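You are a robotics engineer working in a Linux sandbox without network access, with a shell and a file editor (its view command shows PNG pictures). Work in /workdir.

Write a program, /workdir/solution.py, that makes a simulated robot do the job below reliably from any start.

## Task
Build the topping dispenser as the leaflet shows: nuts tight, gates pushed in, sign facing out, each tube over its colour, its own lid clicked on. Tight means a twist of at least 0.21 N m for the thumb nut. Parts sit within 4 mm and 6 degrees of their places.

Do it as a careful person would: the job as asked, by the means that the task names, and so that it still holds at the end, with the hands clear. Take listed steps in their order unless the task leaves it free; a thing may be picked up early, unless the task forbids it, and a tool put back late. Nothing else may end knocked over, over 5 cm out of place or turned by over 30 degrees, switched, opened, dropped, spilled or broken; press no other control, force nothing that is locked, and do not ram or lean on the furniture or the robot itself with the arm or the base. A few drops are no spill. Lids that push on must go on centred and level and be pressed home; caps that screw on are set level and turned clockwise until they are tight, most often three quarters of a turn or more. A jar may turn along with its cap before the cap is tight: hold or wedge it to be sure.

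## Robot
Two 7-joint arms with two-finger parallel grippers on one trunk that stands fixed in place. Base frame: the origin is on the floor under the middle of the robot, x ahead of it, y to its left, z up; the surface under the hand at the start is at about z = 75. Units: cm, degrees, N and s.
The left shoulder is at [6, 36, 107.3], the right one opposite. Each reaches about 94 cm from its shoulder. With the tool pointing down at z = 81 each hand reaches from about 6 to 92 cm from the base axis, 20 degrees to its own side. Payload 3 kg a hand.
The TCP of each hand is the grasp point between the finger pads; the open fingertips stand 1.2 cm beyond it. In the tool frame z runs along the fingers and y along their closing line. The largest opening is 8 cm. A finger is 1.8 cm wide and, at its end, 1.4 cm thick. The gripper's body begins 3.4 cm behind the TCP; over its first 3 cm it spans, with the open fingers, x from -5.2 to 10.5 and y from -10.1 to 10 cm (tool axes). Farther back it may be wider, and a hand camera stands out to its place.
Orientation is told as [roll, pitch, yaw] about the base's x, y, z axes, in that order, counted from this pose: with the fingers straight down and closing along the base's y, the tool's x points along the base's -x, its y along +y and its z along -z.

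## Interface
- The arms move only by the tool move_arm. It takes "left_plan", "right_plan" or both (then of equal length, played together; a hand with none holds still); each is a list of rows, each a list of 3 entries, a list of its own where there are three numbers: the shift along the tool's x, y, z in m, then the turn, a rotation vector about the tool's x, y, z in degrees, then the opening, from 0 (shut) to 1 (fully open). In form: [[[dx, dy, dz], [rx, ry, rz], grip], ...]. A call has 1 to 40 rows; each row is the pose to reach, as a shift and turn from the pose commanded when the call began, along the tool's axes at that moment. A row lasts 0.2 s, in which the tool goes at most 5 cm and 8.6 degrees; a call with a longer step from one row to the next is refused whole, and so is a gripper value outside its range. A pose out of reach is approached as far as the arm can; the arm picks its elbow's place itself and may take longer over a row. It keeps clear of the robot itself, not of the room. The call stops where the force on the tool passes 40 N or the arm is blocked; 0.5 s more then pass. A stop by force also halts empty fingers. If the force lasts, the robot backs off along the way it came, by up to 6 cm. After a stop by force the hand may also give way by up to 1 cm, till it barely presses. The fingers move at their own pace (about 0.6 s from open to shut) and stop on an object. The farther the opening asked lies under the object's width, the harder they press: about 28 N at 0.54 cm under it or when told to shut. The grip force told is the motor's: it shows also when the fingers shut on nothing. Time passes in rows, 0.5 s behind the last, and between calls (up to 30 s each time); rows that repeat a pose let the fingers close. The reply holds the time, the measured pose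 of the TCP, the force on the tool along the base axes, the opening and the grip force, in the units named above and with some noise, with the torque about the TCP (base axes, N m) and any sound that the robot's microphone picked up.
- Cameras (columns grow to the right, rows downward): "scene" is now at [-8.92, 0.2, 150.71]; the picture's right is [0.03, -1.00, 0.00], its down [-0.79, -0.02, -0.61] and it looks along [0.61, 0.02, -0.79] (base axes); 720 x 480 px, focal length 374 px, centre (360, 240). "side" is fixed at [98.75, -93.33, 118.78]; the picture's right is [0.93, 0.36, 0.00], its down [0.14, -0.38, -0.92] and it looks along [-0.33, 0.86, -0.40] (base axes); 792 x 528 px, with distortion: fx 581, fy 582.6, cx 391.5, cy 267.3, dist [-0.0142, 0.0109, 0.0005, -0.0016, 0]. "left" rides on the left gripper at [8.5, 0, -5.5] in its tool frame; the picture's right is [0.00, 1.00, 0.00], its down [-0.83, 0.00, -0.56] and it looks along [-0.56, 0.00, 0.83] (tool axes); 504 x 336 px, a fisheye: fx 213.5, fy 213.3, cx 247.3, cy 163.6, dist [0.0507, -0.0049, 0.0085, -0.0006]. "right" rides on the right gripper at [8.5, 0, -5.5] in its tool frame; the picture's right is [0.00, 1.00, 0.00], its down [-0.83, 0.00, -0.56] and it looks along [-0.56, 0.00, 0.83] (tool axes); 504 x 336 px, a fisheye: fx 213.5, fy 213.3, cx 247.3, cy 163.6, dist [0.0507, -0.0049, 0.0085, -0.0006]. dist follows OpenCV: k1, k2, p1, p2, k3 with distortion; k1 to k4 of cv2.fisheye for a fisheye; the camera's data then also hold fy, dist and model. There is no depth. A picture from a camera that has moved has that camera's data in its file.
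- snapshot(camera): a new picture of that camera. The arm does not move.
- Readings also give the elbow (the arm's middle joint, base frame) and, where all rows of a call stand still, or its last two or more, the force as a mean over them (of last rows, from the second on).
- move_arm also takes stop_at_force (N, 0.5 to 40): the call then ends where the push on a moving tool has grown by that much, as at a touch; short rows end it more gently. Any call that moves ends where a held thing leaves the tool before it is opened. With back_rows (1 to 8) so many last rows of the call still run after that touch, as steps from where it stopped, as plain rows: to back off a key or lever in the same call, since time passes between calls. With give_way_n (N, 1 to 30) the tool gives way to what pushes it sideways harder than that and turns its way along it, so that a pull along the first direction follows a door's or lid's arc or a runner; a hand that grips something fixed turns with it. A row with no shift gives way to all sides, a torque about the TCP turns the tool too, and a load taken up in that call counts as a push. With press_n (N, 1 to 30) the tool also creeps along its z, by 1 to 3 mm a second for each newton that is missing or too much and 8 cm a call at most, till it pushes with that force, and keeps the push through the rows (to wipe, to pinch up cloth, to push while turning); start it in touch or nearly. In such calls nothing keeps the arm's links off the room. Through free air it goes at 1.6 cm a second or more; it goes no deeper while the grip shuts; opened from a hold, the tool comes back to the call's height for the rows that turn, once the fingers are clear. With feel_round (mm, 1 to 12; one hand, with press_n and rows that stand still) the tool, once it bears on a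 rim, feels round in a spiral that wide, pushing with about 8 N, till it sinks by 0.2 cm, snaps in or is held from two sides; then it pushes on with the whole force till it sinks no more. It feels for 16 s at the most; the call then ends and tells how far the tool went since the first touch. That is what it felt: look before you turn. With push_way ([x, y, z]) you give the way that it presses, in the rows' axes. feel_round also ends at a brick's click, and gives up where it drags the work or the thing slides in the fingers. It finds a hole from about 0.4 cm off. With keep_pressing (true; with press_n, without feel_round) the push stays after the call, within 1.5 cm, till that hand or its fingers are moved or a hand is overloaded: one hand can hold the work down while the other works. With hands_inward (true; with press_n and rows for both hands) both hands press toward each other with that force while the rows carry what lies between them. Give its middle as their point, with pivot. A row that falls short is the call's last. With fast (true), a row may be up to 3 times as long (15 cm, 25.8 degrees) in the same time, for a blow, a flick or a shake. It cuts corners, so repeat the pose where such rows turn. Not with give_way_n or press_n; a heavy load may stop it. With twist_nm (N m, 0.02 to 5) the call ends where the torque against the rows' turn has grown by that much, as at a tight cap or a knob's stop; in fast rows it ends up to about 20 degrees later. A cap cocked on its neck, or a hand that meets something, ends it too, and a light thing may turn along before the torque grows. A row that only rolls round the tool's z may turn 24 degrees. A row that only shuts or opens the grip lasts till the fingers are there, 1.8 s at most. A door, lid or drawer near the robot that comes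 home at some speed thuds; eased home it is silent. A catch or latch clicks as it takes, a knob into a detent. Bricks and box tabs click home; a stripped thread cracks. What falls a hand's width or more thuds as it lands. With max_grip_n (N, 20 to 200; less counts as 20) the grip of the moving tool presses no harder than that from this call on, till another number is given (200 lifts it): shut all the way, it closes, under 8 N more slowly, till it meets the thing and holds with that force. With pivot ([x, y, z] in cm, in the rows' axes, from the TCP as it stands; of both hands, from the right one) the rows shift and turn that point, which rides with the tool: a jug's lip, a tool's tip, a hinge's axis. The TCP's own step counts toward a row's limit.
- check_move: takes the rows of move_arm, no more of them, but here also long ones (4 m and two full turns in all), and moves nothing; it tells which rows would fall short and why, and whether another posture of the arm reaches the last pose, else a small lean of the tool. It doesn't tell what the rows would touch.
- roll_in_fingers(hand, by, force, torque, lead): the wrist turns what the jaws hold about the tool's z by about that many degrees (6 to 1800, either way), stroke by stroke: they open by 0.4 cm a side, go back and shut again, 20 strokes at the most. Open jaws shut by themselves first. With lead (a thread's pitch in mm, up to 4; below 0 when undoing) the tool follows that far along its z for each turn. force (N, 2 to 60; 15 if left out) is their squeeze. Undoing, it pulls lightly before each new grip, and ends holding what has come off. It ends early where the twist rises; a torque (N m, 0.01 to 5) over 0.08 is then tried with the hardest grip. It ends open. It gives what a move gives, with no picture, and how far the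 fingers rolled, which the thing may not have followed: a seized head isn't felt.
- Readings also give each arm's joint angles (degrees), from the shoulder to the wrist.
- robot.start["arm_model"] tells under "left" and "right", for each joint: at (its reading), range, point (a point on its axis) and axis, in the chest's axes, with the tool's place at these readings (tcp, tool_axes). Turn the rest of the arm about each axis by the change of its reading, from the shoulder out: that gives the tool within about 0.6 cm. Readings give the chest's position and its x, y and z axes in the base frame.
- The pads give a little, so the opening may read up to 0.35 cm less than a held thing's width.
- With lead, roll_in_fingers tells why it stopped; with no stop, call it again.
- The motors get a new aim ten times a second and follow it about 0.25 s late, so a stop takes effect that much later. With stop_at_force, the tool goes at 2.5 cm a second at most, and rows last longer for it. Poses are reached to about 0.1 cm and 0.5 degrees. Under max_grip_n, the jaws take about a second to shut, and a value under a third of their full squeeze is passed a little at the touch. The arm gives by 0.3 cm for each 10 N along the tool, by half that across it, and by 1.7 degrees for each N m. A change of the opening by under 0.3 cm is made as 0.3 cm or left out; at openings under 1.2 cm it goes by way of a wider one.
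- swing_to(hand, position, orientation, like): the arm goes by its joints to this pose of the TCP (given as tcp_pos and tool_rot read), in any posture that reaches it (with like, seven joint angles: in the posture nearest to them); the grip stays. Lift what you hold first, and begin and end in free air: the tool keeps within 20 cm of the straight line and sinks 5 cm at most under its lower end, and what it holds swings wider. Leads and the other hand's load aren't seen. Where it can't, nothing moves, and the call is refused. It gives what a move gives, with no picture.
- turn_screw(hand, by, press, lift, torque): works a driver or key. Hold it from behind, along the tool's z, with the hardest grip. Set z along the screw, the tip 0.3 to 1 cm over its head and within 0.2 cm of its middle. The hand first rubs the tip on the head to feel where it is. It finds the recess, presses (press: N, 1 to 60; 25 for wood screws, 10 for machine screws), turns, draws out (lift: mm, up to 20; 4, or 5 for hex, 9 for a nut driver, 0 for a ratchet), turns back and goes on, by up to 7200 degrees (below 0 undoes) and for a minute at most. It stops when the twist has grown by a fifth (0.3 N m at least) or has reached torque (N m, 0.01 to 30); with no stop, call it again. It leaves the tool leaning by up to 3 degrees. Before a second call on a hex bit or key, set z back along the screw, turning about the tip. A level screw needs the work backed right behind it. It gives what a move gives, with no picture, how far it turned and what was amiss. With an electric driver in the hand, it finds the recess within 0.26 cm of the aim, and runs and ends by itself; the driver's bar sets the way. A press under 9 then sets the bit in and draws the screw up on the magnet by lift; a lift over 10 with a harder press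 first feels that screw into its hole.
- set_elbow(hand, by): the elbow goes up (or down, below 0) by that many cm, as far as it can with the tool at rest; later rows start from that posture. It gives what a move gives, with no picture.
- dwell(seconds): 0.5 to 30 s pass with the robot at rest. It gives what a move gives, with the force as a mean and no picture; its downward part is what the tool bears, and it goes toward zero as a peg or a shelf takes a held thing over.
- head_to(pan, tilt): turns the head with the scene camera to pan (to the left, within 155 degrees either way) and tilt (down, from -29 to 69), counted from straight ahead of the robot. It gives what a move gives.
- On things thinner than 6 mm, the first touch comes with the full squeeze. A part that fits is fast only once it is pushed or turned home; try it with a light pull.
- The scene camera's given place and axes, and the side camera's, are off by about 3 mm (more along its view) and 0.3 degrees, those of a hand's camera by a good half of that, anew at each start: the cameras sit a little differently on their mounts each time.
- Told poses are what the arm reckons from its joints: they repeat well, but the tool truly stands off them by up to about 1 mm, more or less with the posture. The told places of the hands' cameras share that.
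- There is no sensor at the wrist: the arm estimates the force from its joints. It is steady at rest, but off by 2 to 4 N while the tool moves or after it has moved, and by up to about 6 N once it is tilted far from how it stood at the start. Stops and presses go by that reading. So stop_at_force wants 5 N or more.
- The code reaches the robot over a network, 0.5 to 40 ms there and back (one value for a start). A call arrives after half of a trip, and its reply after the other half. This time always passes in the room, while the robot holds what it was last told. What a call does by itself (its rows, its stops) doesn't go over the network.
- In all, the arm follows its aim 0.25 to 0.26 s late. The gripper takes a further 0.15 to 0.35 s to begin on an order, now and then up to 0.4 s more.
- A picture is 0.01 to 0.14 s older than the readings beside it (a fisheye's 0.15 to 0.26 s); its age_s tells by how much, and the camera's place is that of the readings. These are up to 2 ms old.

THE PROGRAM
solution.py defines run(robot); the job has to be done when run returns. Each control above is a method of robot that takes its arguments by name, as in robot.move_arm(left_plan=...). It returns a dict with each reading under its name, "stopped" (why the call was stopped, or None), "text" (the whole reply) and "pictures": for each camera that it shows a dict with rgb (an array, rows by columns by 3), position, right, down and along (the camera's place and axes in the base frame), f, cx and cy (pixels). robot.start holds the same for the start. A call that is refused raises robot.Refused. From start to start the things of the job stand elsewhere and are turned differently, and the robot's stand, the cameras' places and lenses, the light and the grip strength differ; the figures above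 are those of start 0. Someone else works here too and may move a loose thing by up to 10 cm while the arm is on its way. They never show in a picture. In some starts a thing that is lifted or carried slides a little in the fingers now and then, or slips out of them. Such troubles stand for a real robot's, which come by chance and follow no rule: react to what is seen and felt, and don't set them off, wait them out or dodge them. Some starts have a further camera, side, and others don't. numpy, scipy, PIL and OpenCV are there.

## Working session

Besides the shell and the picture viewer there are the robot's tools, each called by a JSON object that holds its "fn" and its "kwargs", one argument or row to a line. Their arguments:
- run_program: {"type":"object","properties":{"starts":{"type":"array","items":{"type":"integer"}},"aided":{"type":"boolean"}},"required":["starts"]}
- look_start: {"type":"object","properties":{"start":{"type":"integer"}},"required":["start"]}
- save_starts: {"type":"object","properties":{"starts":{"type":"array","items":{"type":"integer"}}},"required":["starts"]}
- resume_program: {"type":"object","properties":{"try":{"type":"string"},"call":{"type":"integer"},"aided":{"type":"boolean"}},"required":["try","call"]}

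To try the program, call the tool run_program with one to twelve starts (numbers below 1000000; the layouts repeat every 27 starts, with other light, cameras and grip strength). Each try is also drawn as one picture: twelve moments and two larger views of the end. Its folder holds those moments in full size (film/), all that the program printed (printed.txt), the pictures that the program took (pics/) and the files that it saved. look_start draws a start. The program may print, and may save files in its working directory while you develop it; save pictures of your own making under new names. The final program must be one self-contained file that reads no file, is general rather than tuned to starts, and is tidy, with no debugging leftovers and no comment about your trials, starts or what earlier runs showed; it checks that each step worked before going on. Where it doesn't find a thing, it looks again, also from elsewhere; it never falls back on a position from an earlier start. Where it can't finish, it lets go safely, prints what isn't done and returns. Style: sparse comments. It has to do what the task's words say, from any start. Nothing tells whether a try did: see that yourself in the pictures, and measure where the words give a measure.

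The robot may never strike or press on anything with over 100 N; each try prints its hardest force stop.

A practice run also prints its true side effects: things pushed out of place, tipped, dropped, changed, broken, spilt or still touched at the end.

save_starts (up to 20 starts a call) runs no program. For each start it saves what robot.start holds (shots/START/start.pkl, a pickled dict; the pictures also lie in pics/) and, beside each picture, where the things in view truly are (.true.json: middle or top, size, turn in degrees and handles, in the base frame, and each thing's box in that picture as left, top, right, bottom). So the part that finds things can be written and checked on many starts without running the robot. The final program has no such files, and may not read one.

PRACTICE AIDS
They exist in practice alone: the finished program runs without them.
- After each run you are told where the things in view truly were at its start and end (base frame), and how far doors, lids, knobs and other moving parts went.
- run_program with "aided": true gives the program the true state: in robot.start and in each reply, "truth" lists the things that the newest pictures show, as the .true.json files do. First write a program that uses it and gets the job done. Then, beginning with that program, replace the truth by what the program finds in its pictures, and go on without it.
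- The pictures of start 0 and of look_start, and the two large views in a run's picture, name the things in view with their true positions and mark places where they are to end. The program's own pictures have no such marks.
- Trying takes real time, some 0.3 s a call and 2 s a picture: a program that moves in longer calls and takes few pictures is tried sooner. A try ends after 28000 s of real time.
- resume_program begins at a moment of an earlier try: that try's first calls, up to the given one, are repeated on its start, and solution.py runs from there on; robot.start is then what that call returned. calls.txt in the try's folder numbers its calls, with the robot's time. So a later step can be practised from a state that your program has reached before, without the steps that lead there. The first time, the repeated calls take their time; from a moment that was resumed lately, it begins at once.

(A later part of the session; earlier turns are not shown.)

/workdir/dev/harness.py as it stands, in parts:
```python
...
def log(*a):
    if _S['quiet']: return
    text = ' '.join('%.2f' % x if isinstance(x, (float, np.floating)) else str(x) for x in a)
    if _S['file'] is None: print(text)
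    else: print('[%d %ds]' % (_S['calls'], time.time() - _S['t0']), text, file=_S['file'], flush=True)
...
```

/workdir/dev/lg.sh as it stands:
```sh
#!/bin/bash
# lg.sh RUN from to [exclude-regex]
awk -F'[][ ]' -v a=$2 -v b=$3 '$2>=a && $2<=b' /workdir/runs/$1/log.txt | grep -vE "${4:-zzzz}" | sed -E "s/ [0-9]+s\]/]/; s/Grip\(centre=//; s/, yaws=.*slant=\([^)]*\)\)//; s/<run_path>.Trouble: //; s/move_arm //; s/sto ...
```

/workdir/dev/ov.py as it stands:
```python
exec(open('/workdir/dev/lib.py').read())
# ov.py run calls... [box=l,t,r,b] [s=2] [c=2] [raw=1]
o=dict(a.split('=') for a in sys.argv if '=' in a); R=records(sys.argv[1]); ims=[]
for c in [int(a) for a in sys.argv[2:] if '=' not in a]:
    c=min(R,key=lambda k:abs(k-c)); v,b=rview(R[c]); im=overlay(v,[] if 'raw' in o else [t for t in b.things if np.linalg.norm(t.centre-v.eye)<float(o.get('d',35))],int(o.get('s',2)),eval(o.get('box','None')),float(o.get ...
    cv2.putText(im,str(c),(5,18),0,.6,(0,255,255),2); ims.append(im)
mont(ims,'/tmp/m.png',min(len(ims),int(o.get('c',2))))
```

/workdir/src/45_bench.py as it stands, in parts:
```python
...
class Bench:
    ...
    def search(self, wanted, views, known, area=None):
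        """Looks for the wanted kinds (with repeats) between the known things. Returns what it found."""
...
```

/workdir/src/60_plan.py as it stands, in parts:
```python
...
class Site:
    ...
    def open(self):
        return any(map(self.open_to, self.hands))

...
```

View /tmp/m.png

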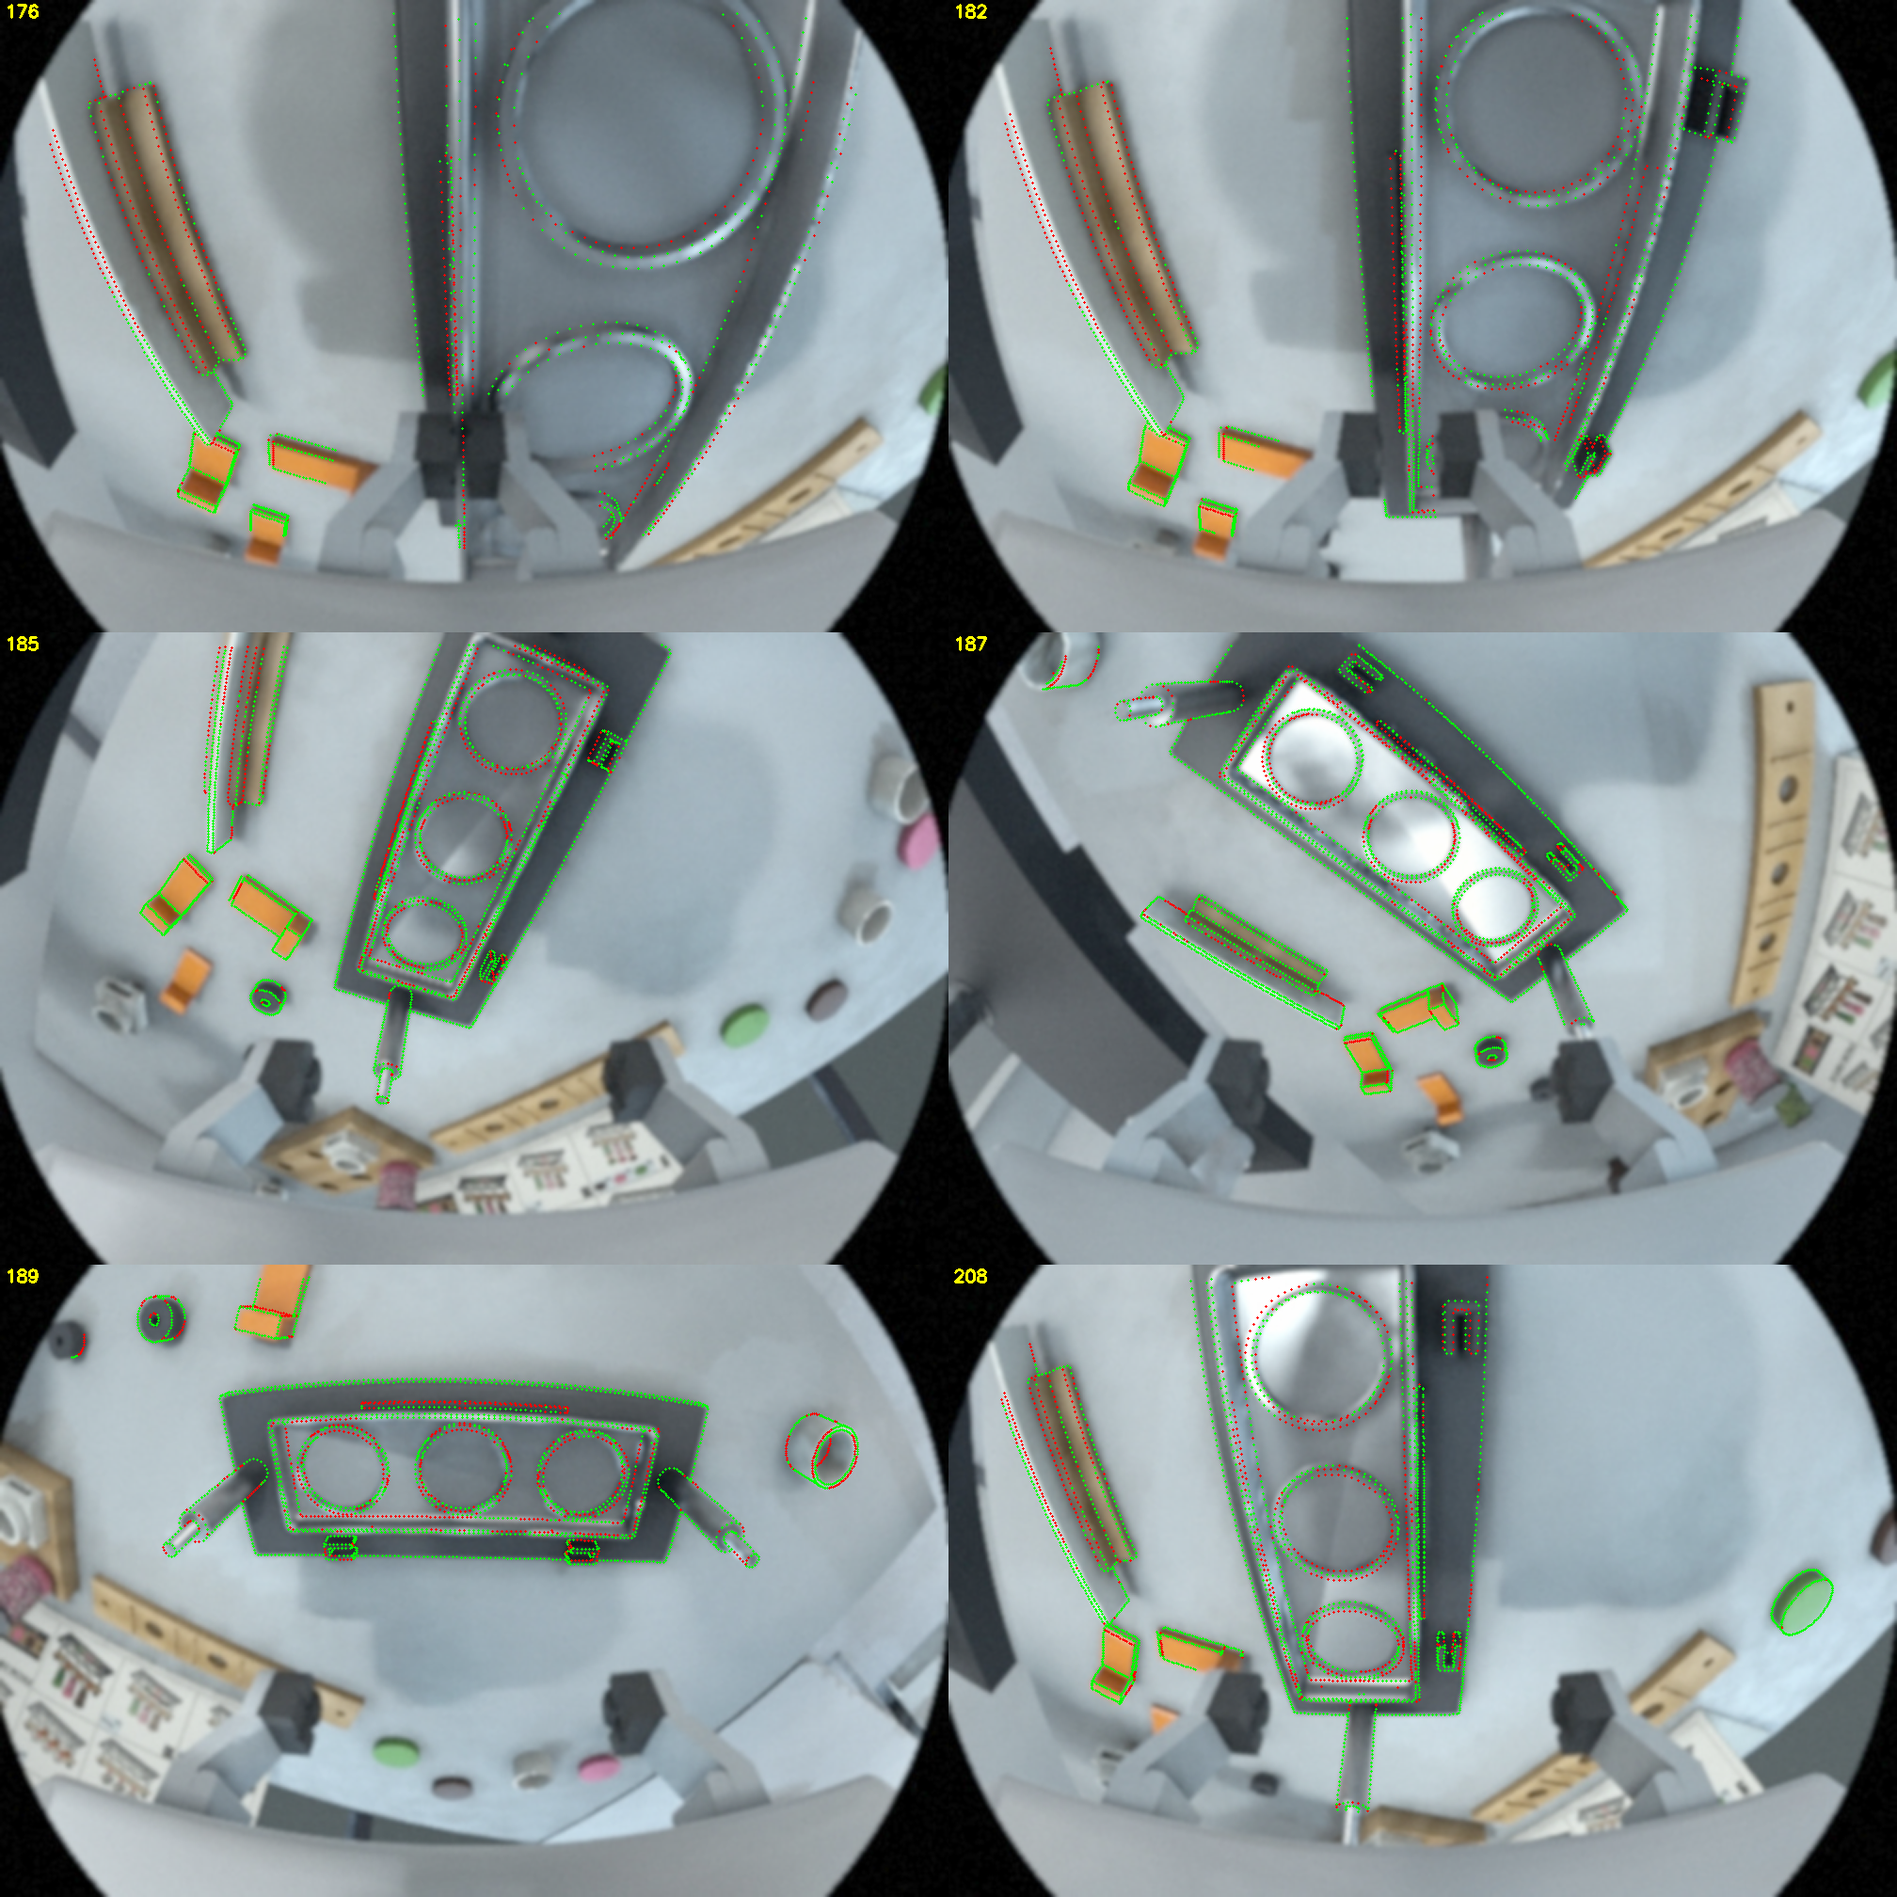

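```bash
cd /workdir && W=180 dev/lg.sh 047_start158 588 875 "refit stand|refit bridge|shove|swing_to|max_grip_n.: 200} |stop_at_force.: (14|25)" | sed 's/stops so far[^|]*//' | head -130
```

```text
[588] seated [ 0.03 0.01 0.11 0.52 -0.46 -0.08] 0.54
[588] STEP 13 slide gate
[588] take slide gate (58.07 -72.18 75.00|-171.9 t0.0) right (0, -2.52, 2.4), width=1.35 lean 30 6.80
[590] refit tube (51.09 -71.02 75.00|0.0 t0.0) [-0.08 -0.15 0. 0. 0. 0. ] 0.66
[590] refit slide gate (58.02 -72.17 75.00|-172.2 t0.0) [-0.05 0.01 0. 0. 0. -0.34] 0.60
[592] refit tube (51.08 -70.99 75.00|0.0 t0.0) [-0.01 0.03 0. 0. 0. -0. ] 0.53
[592] refit slide gate (58.04 -72.18 75.00|-172.2 t0.0) [ 0.02 -0. 0. 0. 0. 0.03] 0.55
[595] {stop: 6} right [57.71, -69.73, 77.41] F [0.9, 0.5, 7.0] gap 2.90 
[599] {max_grip_n: 20} right [57.66, -69.65, 77.41] F [1.4, 0.9, 2.5] gap 1.40 
[599] gripped 1.40 17.6 [1.4 0.9 2.5] [-0.03 0.03 0.01 -0.06 -0.21 -0.07]
[600] carry [0, 0, 0, 0, 0, 0, 0, 1, 1, 1, 1, 1, 1, 1, 1] 
[602] hold [ 0.09 -0.02] 0.50 gap 1.40
[603] {stop: 6} right [52.16, -23.63, 77.73] F [1.6, 0.9, 2.3] gap 1.40 
[604] {stop: 6} right [52.15, -23.75, 77.38] F [0.5, 0.6, 4.3] gap 1.40 
[606] take slide gate (52.10 -26.24 75.00|180.0 t0.0) left (0, -3.4, 2.0), width=2.8 lean 0 3.51
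[612] refit slide gate (52.09 -26.70 75.00|179.8 t0.0) [-0.01 -0.46 0. 0. 0. -0.2 ] 0.62
[614] refit slide gate (52.12 -26.80 75.00|179.8 t0.0) [ 0.03 -0.11 0. 0. 0. 0.03] 0.59
[617] {stop: 6} left [52.22, -23.41, 77.07] F [-0.6, -0.7, -3.1] gap 4.40 
[619] {max_grip_n: 20} left [52.11, -23.37, 76.99] F [0.1, -0.4, -1.6] gap 2.81 
[619] gripped 2.81 17.2 [ 0.1 -0.4 -1.6] [-0.02 0.03 -0.01 0. 0. -0.23]
[620] carry [0, 0, 0, 0, 0, 0, 0, 0, 4, 6, 6, 6, 6, 6, 6, 8, 10, 13, 15] 
[621] {} left [64.84, -13.3, 79.25] F [0.0, -0.5, -1.4] gap 0.06 | stopped in row 6 (left hand): the held thing left the tool; the commanded po
[621] TROUBLE the slide gate has slipped
[640] searched slide gate [ 63.58 -16.5 76.28] [((63.59 -16.50 75.01|158.5 t0.3), 1.0), ((56.10 -22.99 76.39|161.1 t90.0), 0.38)]
[640] searched slide gate [ 57.42 -23.48 76.27] [((57.42 -23.47 75.00|164.3 t0.0), 0.58), ((57.42 -23.47 75.00|164.1 t0.0), 0.58)]
[648] searched slide gate [ 57.42 -23.48 76.27] [((57.42 -23.47 75.00|164.1 t0.0), 0.58), ((57.44 -23.48 75.00|164.1 t0.0), 0.62)]
[648] take slide gate (57.44 -23.48 75.00|164.1 t0.0) left (0, -3.4, 2.0), width=2.8 lean 0 3.59
[652] refit slide gate (57.33 -23.37 75.00|163.7 t0.0) [-0.1 0.11 0. 0. 0. -0.46] 0.62
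[654] refit slide gate (57.69 -23.44 75.00|163.0 t0.0) [ 0.36 -0.07 0. 0. 0. -0.71] 0.00
[662] searched slide gate [ 57.33 -23.38 76.27] [((57.33 -23.37 75.00|163.7 t0.0), 1.0), ((62.19 -21.47 75.00|166.3 t0.0), 0.6)]
[670] searched slide gate [ 62.19 -21.47 76.27] [((62.19 -21.47 75.00|166.3 t0.0), 0.6), ((62.22 -21.43 75.00|166.1 t0.0), 0.62)]
[670] take slide gate (62.22 -21.43 75.00|166.1 t0.0) left (0, -3.4, 2.0), width=2.8 lean 0 3.93
[673] refit slide gate (62.15 -21.24 75.00|165.6 t0.0) [-0.07 0.19 0. 0. 0. -0.45] 0.62
[675] refit slide gate (62.16 -21.29 75.00|165.9 t0.0) [ 0.01 -0.04 0. 0. 0. 0.24] 0.57
[678] {stop: 6} left [62.93, -18.01, 76.95] F [-0.1, -0.5, -0.8] gap 4.40 
[683] {max_grip_n: 20} left [63.06, -18.04, 76.97] F [-0.9, -1.4, -2.0] gap 2.81 
[683] gripped 2.81 17.5 [-0.9 -1.4 -2. ] [ 0.07 -0.05 -0.03 -0.05 0.22 -0.05]
[684] carry [0, 0, 4, 8, 9, 11, 12, 14, 15, 15, 15] 
[686] brace right (-14.21 0.70 13.88|180.0 t135.0) [-0.25 0.66 -0.71]
[689] {stop: 6} right [50.34, -4.86, 88.96] F [0.8, 2.1, 3.1] gap 1.47 | stopped in row 6 (right hand): the force on the tool changed by as muc
[690] {press_n: 29, keep_pressing: True, push_way: [0.71, -0.0, 0.71]} right [50.37, -4.83, 88.95] F [-3.3, 0.7, 29.4] gap 1.42 
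[690] braced [ 0.08 -0.02 0.07 0.24 -0.06 0.14] [-3.3 0.7 29.4]
[692] hold [-0.12 -0. ] 0.49 SLID [ 0.15 0. 0.19 0. 4.22 -0. ] 0.57 SLID [ 0.16 -0.01 -0.14 0.04 -1.65 0.11] 0.54 SLID [-0.08 0. 0.67 0.01 -4.09 -0.05] 0.27 SLID [ 0.81 0.02 3.31 -
[694] hold [-0.03 -0. ] 0.60 gap 2.81
[694] refit valve body (45.33 8.50 83.40|110.9 t0.0) [ 0.15 -0.02 0. 0. 0. -0.02] 0.54
[695] {max_grip_n: 200, stop: 12} left [54.51, 12.07, 88.09] F [0.9, -0.8, -2.5] gap 2.81 
[733] refit slide gate (47.05 9.54 86.25|110.0 t0.7) [-0.26 0.21 0. 0. 0. -0.21] 0.33
[733] searched stand [45.87 8.72 81.95] [((45.87 8.71 75.00|110.9 t0.0), 1.0), ((43.54 8.18 75.00|119.9 t0.0), 0.48)]
[733] searched stand [43.54 8.19 81.95] [((43.54 8.18 75.00|119.9 t0.0), 0.48), ((43.54 8.18 75.00|119.9 t0.0), 0.48)]
[733] searched stand [39.7 14.71 81.95] [((39.71 14.71 75.00|120.3 t0.0), 0.33), ((43.54 8.18 75.00|119.9 t0.0), 0.48)]
[733] refit valve body (43.26 7.88 83.40|118.6 t0.0) [ 0.15 0.13 0. 0. 0. -1.53] 0.31
[733] sticks out [-0.55 -3.61 0. 0. 0. -2.8 ] 0.31
[736] brace right (-14.21 0.70 13.88|180.0 t135.0) [-0.35 0.61 -0.71]
[739] {stop: 6} right [50.02, -4.46, 88.96] F [0.3, 0.0, 2.4] gap 1.47 | stopped in row 7 (right hand): the force on the tool changed by as muc
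[740] {press_n: 29, keep_pressing: True, push_way: [0.71, 0.0, 0.71]} right [50.04, -4.46, 88.95] F [-6.9, -1.9, 29.2] gap 1.48 
[740] braced [ 0.02 0.03 0.07 0.16 -0.07 -0.03] [-6.9 -1.9 29.2]
[742] {stop: 8} left [49.97, 11.64, 88.98] F [1.5, -0.2, 0.1] gap 4.41 | stopped in row 8 (left hand): the force on the tool changed by as much
[743] TROUBLE the fingers met something over the slide gate
[761] searched slide gate [46.8 9.89 87.43] [((46.80 9.89 86.16|120.1 t0.0), 1.0), ((47.21 9.44 85.82|109.1 t13.9), 0.49)]
[767] searched slide gate [47.79 5.66 77.86] [((47.79 5.66 76.60|109.4 t0.0), 0.25), ((47.22 9.45 85.83|109.2 t13.8), 0.5)]
[773] searched slide gate [47.47 9.61 87.06] [((47.22 9.45 85.83|109.2 t13.8), 0.5), ((47.23 9.47 85.83|108.9 t13.8), 0.48)]
[773] take slide gate (47.23 9.47 85.83|108.9 t13.8) left (0, -2.9, 2.0), width=2.8 lean 5 3.28
[775] refit slide gate (47.21 9.44 85.83|108.6 t13.8) [-0.03 -0.02 0. -0. -0. -0.27] 0.64
[777] refit slide gate (47.20 9.45 85.83|108.8 t13.8) [-0.01 0.01 0. -0. 0. 0.18] 0.63
[780] {stop: 6} left [50.29, 10.64, 87.0] F [0.3, -0.9, -2.1] gap 4.40 
[783] {max_grip_n: 20} left [50.34, 10.55, 87.08] F [-0.4, -0.2, -2.2] gap 2.78 
[783] gripped 2.78 17.7 [-0.4 -0.2 -2.2] [ 0.05 -0.03 -0.02 0.17 -0.08 0.16]
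[784] carry [12, 15, 15, 15, 15] 
[786] brace right (-14.59 0.70 13.78|-0.0 t120.0) [-0.44 0.75 -0.5 ]
[791] {stop: 6} right [50.23, -4.71, 88.85] F [1.3, 1.6, 2.2] gap 1.47 | stopped in row 8 (right hand): the force on the tool changed by as muc
[792] {press_n: 29, keep_pressing: True, push_way: [-0.86, -0.0, 0.5]} right [50.39, -4.63, 88.82] F [-0.4, 3.5, 29.4] gap 1.47 
[792] braced [ 0.19 0.14 0.04 0.24 -0.21 -0.01] [-0.4 3.5 29.4]
[794] hold [-0.16 0.02] 0.36 gap 2.77
[796] hold [-0.01 -0.01] 0.31 SLID [ 0.13 -0.01 -0.35 0. 5.79 -0. ] 0.33 SLID [ 0.22 -0.01 -0.42 0.09 6.28 -0.05] 0.27 SLID [-0.3 0. 0.85 0. 0.31 -0.02] 0.05 SLID [ 0.48 0.01 2.24 
[796] refit valve body (43.23 7.79 83.40|119.8 t0.0) [ 0.14 0.04 0. 0. 0. -0.32] 0.16
[797] {max_grip_n: 200, stop: 12} left [51.4, 12.33, 88.28] F [1.5, 0.3, 6.6] gap 2.81 
[827] refit valve body (42.72 7.50 83.40|120.1 t0.0) [-0.53 -0.27 0. 0. 0. 0.34] 0.09
[827] sticks out [-0.06 -5.4 0. 0. 0. 0.15] 0.01
[828] seated [ 0.06 0.01 0.01 -0.03 0.21 -0.1 ] 0.00
[834] seated [-0.47 -0.29 -0.11 -0.48 2. -0.04] 0.01
[834] TROUBLE the slide gate isnt in its place
[847] searched slide gate [43.81 8.09 87.43] [((43.81 8.09 86.16|119.8 t0.0), 1.0), ((45.52 4.66 87.34|-80.2 t160.0), 0.09)]
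[858] searched slide gate [24.76 -4.4 75.55] [((24.43 -4.68 76.74|-50.4 t160.0), 0.3), ((26.55 -2.81 77.92|122.1 t176.0), 0.48)]
[864] searched slide gate [26.49 -2.86 76.65] [((26.55 -2.81 77.92|122.1 t176.0), 0.48), ((26.56 -2.80 77.92|122.0 t176.0), 0.49)]
[864] take slide gate (26.56 -2.80 77.92|122.0 t176.0) right (0, -1.4, 0.2), width=2.8 lean 34 11.93
[866] refit slide gate (26.52 -2.87 77.92|122.2 t176.0) [-0.05 -0.07 0. 0. -0. 0.12] 0.51
[868] refit slide gate (26.54 -2.82 77.92|122.5 t176.0) [ 0.02 0.05 0. 0. -0. 0.37] 0.50
[871] {stop: 6} right [25.45, -3.56, 79.66] F [0.5, -1.6, 11.2] gap 4.36 | stopped in row 5 (right hand): the force on the tool changed by as m
[871] TROUBLE the fingers met something over the slide gate
```

```bash
cd /workdir && W=200 dev/lg.sh 047_start158 695 733 "refit stand|refit bridge|swing_to" | sed 's/stops so far[^|]*//' | grep -v "stop: 25}.*gap [0-9.]* *$" | head -50;  W=200 dev/lg.sh 047_start158 797 827 "refit stand|refit bridge|swing_to" | sed 's/stops so far[^|]*//' | grep -v "stop: 25}.*gap [0-9.]* *$" | head -50; python dev/ov.py 047_start158 692 694 720 777 s=2 c=2 d=40
```

```text
[695] {max_grip_n: 200, stop: 12} left [54.51, 12.07, 88.09] F [0.9, -0.8, -2.5] gap 2.81 
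[700] shove 5.01 [-0.04 0.04 0.03 0.27] [ 1.5 -0.4 -1. ] [-3.6 0.1 30.2]
[701] shove 4.76 [ 0.02 -0. -0.03 -0.22] [-0.1 -0.5 -1.8] [-3.1 0.1 30. ]
[702] shove 4.51 [ 0.01 -0.14 0.03 0.27] [ 2.6 1. -1.3] [-2.9 1. 29.3]
[703] shove 4.26 [-0.02 -0.15 0.09 -0.22] [ 5.4 1.1 -0.1] [-3.3 0.5 29.8]
[704] shove 4.01 [ 0.04 -0.13 0.08 0.08] [10.5 3.7 2.3] [-3.8 0.1 30.1]
[705] shove 3.67 [ 0.01 -0.34 0.1 -0.32] [17.1 6.2 2.2] [-4.5 -0.1 30.6]
[706] shove 3.20 [0.07 0.16 0.07 0.18] [12.4 6.7 2.7] [-3.8 4.1 30.7]
[707] shove 2.74 [ 0.08 -0.27 0.02 -0.02] [16.9 11.4 2.9] [-2.1 6.3 28.7]
[708] shove 2.28 [ 0.21 -0.18 0.03 -0.42] [16.6 18. 5.9] [-2.5 4.9 28.3]
[709] shove 1.82 [ 0.16 -0.07 0.18 0.18] [16.8 22.5 8.4] [-2.9 6.6 27.7]
[710] shove 1.35 [ 0.2 -0.09 0.19 0.37] [17.2 27.1 15.8] [-3.3 7.3 28. ]
[711] {stop: 25} left [50.39, 10.51, 88.24] F [-0.4, 1.4, -0.1] gap 2.81 | stopped in row 3 (left hand): the force on the tool passed its limit at 41 N (the readin
[713] {max_grip_n: 200} left [50.5, 10.51, 88.12] F [-0.8, 0.3, -1.6] gap 4.00 
[722] {max_grip_n: 200} left [45.83, 8.66, 95.04] F [-0.9, 0.2, -2.0] gap 8.00 
[733] refit slide gate (47.05 9.54 86.25|110.0 t0.7) [-0.26 0.21 0. 0. 0. -0.21] 0.33
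[733] searched stand [45.87 8.72 81.95] [((45.87 8.71 75.00|110.9 t0.0), 1.0), ((43.54 8.18 75.00|119.9 t0.0), 0.48)]
[733] searched stand [43.54 8.19 81.95] [((43.54 8.18 75.00|119.9 t0.0), 0.48), ((43.54 8.18 75.00|119.9 t0.0), 0.48)]
[733] searched stand [39.7 14.71 81.95] [((39.71 14.71 75.00|120.3 t0.0), 0.33), ((43.54 8.18 75.00|119.9 t0.0), 0.48)]
[733] refit valve body (43.26 7.88 83.40|118.6 t0.0) [ 0.15 0.13 0. 0. 0. -1.53] 0.31
[733] sticks out [-0.55 -3.61 0. 0. 0. -2.8 ] 0.31
[797] {max_grip_n: 200, stop: 12} left [51.4, 12.33, 88.28] F [1.5, 0.3, 6.6] gap 2.81 
[800] shove 5.00 [ 0.16 0.11 -0.38 -0.97] [ 0.3 -1.2 -1.6] [-0.7 2.8 28.6]
[801] shove 4.75 [-0.05 0.03 -0.03 -0.17] [-0.2 -1. -2.7] [-0.8 3. 28.4]
[802] shove 4.50 [-0.01 -0.01 0.03 0.13] [-0.5 0.4 -3. ] [-0.9 2.7 28.8]
[803] shove 4.25 [ 0.03 -0.01 0.01 0.03] [-0.3 1.2 -2.5] [-0.8 2.7 29. ]
[804] shove 4.00 [-0.03 0.04 -0.01 -0.07] [-0.3 1.4 -2.9] [-0.7 2.7 29. ]
[805] shove 3.67 [ 0.04 -0.1 0.03 0.23] [ 0.2 1. -3.2] [-0.8 2.7 29. ]
[806] shove 3.20 [-0.01 0.07 -0. -0.27] [-0.4 1.1 -1.3] [-0.9 2.6 29.1]
[807] shove 2.74 [ 0.04 0. -0. 0.13] [ 0.5 -0.2 0.1] [-0.8 2.7 29.3]
[808] shove 2.28 [-0.04 -0.02 0.01 -0.07] [-1.5 0.7 -1.1] [-0.8 2.6 29. ]
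[809] shove 1.82 [-0.02 0.03 0.02 0.13] [-1.3 -0.4 -1.1] [-0.8 2.7 28.8]
[810] shove 1.35 [-0.04 0. 0.01 0.03] [-1.8 0.3 -0.9] [-0.9 2.7 28.9]
[811] shove 0.89 [ 0.11 -0.05 -0.04 -0.07] [-0.8 -0.7 -2.3] [-0.9 2.8 29.2]
[812] shove 0.43 [-0.06 0.01 -0.05 -0.07] [-0.1 0.5 -2.4] [-0.9 2.9 29.1]
[813] shove -0.04 [ 0.02 -0.02 0.07 -0.07] [-0.9 -0.2 -1.8] [-0.8 2.7 29.7]
[814] shove -0.50 [-0.01 0.02 -0.01 -0.17] [-0.2 -0.1 -1.9] [-0.9 2.8 29.2]
[816] {max_grip_n: 200} left [45.83, 9.41, 87.69] F [-1.1, -1.2, -1.8] gap 4.00 
[822] {max_grip_n: 200} left [43.53, 8.15, 95.05] F [-0.7, 0.4, -1.3] gap 8.00 
[827] refit valve body (42.72 7.50 83.40|120.1 t0.0) [-0.53 -0.27 0. 0. 0. 0.34] 0.09
[827] sticks out [-0.06 -5.4 0. 0. 0. 0.15] 0.01
```

View /tmp/m.png

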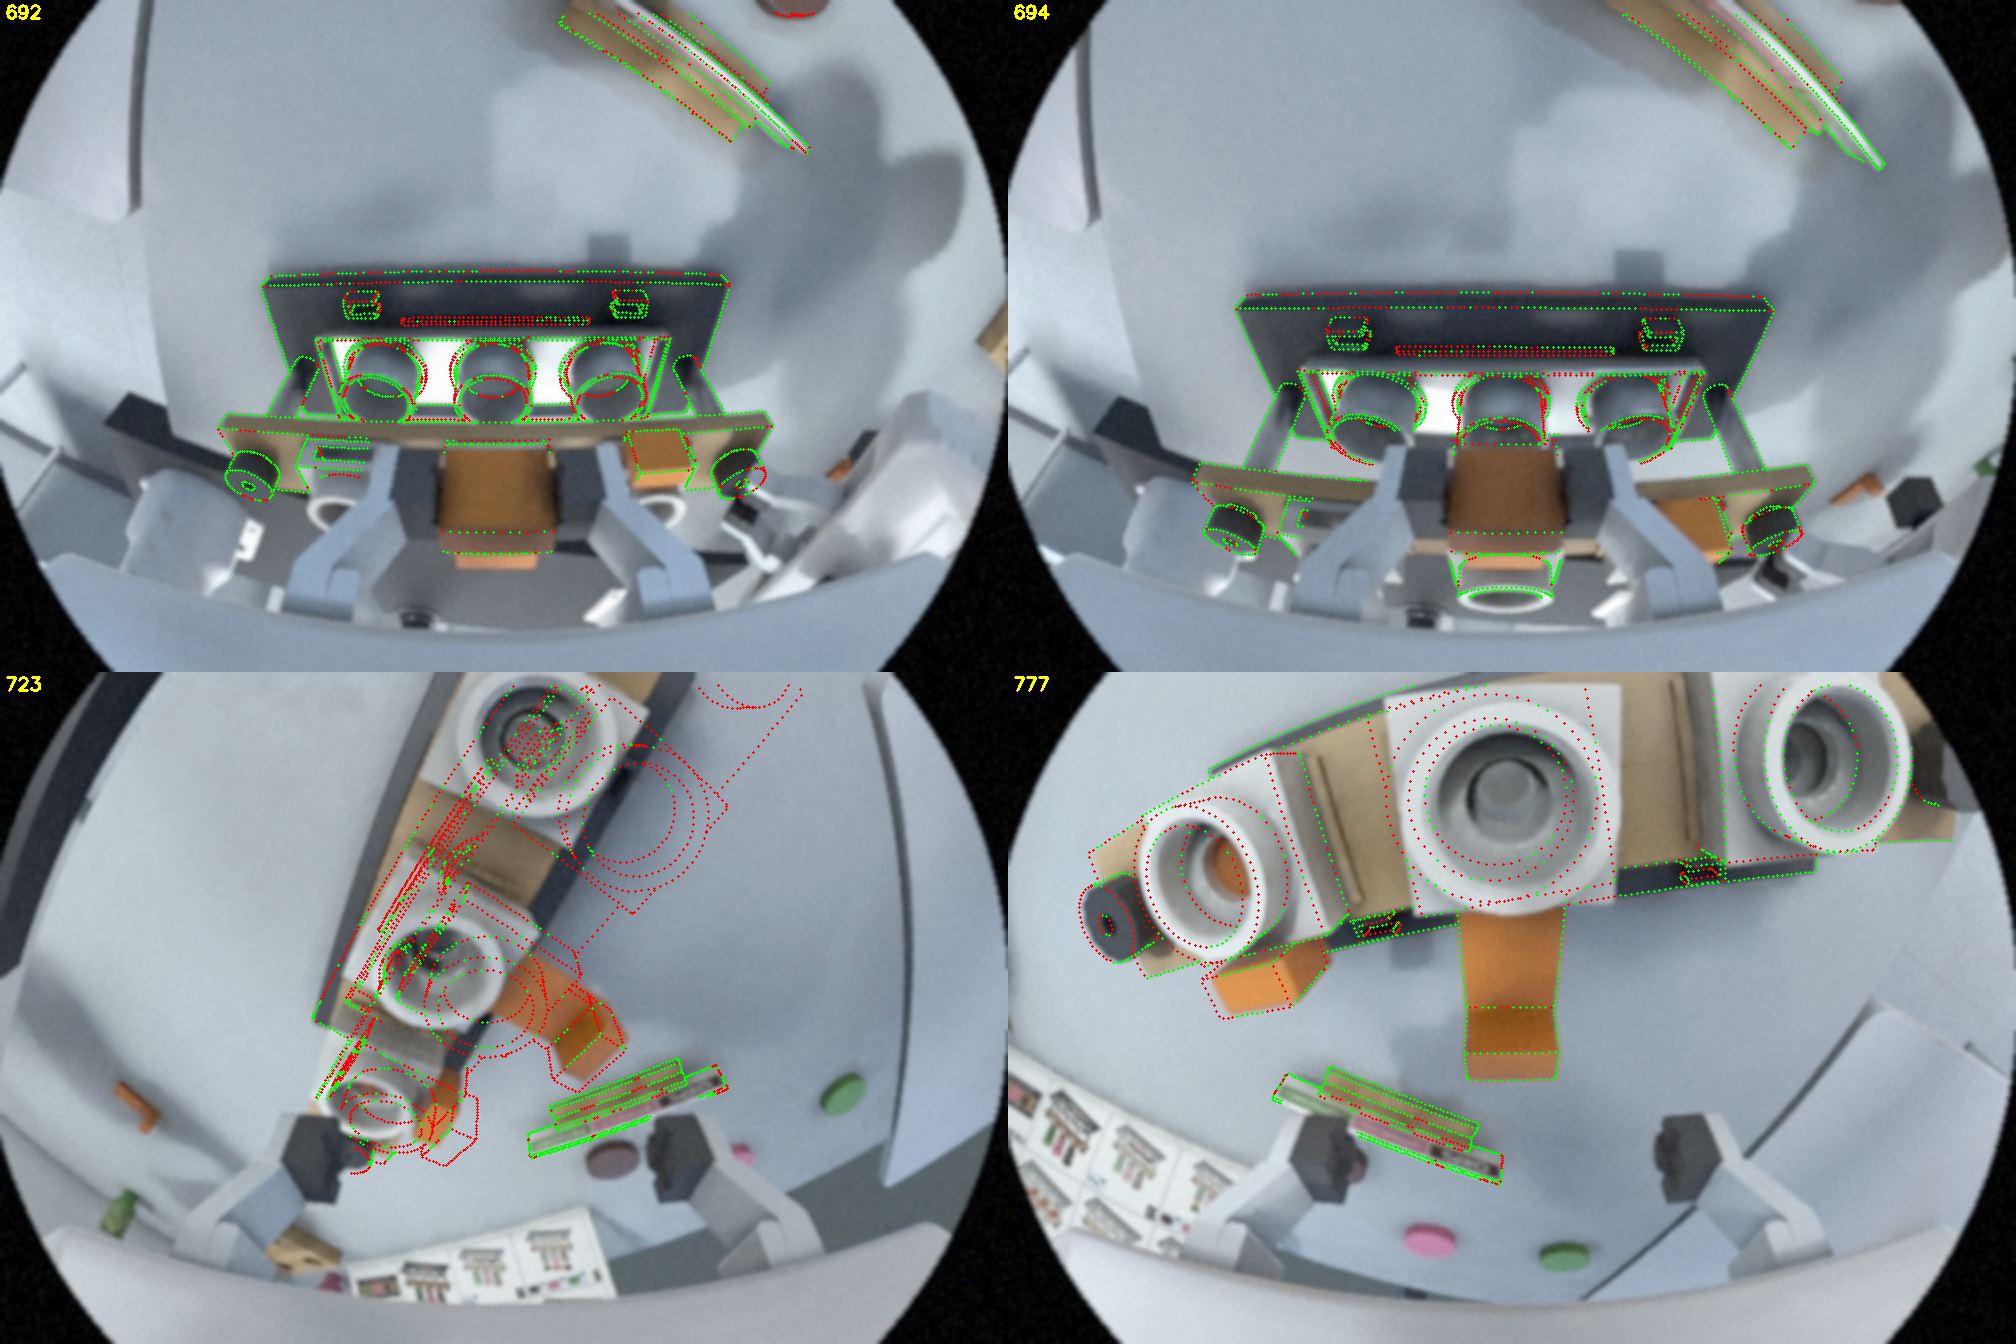

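```bash
cd /workdir && cat > /tmp/gates.py <<'E'
import re,glob,numpy as np
rows=[]
for r in sorted(glob.glob('runs/0[34][0-9]_*')):
    if r[5:8] not in ('039','042','045','047'): continue
    step=0;cur=None
    for l in open(r+'/log.txt'):
        m=re.search(r'STEP (\d+)',l)
        if m: step=int(m[1])
        m=re.search(r' brace (\w+) \(([-\d.]+) ',l)
        if m: cur=dict(r=r[5:],col=step-13,bx=float(m[2]),F=[],yaw=None); rows.append(cur)
        m=re.search(r'shove ([-\d.]+) \[(.*?)\] \[(.*?)\]',l)
        if m and cur and 0.8<float(m[1])<3.7: cur['F'].append(np.hypot(*list(map(float,m[3].split()))[:2]))
        m=re.search(r'refit stand .*?\) \[(.*?)\] ([\d.]+)',l)
        if m and cur and cur['yaw'] is None and cur['F']: v=list(map(float,m[1].split())); cur['yaw']=(round(np.hypot(*v[:2]),2),v[5],float(m[2]))
from collections import defaultdict
g=defaultdict(list)
for c in rows:
    if c['F'] and c['yaw']:
        s=-1 if c['bx']>0 else 1
        g[(c['col']*s, round(c['bx']*s/3.8)*3.8)].append((round(max(c['F'])),round(np.median(c['F'])),c['yaw'][0],c['yaw'][1],c['r'][-3:]))
for k,v in sorted(g.items()):
    print(k,len(v)); print('   ',' '.join('%d/%d:%.1f,%.1f(%s)'%x for x in sorted(v)[-16:]))
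E
python /tmp/gates.py
```

```text
(0, -15.2) 43
    14/12:0.1,0.2(153) 14/13:0.0,0.1(127) 14/13:0.1,-0.1(126) 15/14:0.0,-0.1(148) 15/14:0.0,0.1(161) 15/14:0.1,0.2(134) 16/15:0.0,-0.1(141) 16/15:0.1,-0.0(125) 16/15:0.1,0.3(155) 16/16:0.0,0.1(156) 17/16:0.0,-0.1(160) 18/17:0.0,0.4(128) 18/17:0.2,-0.1(135) 19/11:0.0,-0.1(142) 26/18:0.8,3.7(164) 32/22:1.4,4.7(158)
(1, -15.2) 20
    10/10:0.1,0.2(157) 11/9:0.1,0.0(125) 11/9:0.1,0.1(148) 11/10:0.1,0.2(147) 12/11:0.1,0.3(163) 13/12:0.1,0.2(127) 13/12:0.1,-0.1(179) 14/12:0.1,0.5(160) 14/14:0.1,0.1(141) 15/14:0.1,0.2(168) 16/14:0.2,-0.7(139) 16/15:0.1,-0.3(162) 16/16:0.1,0.2(155) 17/16:0.0,-0.2(158) 17/16:0.2,-0.6(135) 19/16:0.2,0.4(145)
(1, -7.6) 67
    15/14:0.2,0.6(131) 16/15:0.0,0.0(139) 16/15:0.0,0.1(122) 16/15:0.0,0.1(150) 16/16:0.0,-0.2(123) 16/16:0.0,-0.2(159) 17/14:0.1,-0.3(157) 18/16:0.0,-0.0(132) 18/16:0.3,-3.6(144) 18/17:0.0,0.1(142) 19/18:0.0,0.0(158) 23/22:0.2,-0.3(135) 26/8:0.4,1.9(159) 26/16:0.5,2.0(159) 27/6:0.0,0.2(159) 30/23:0.3,6.7(159)
```

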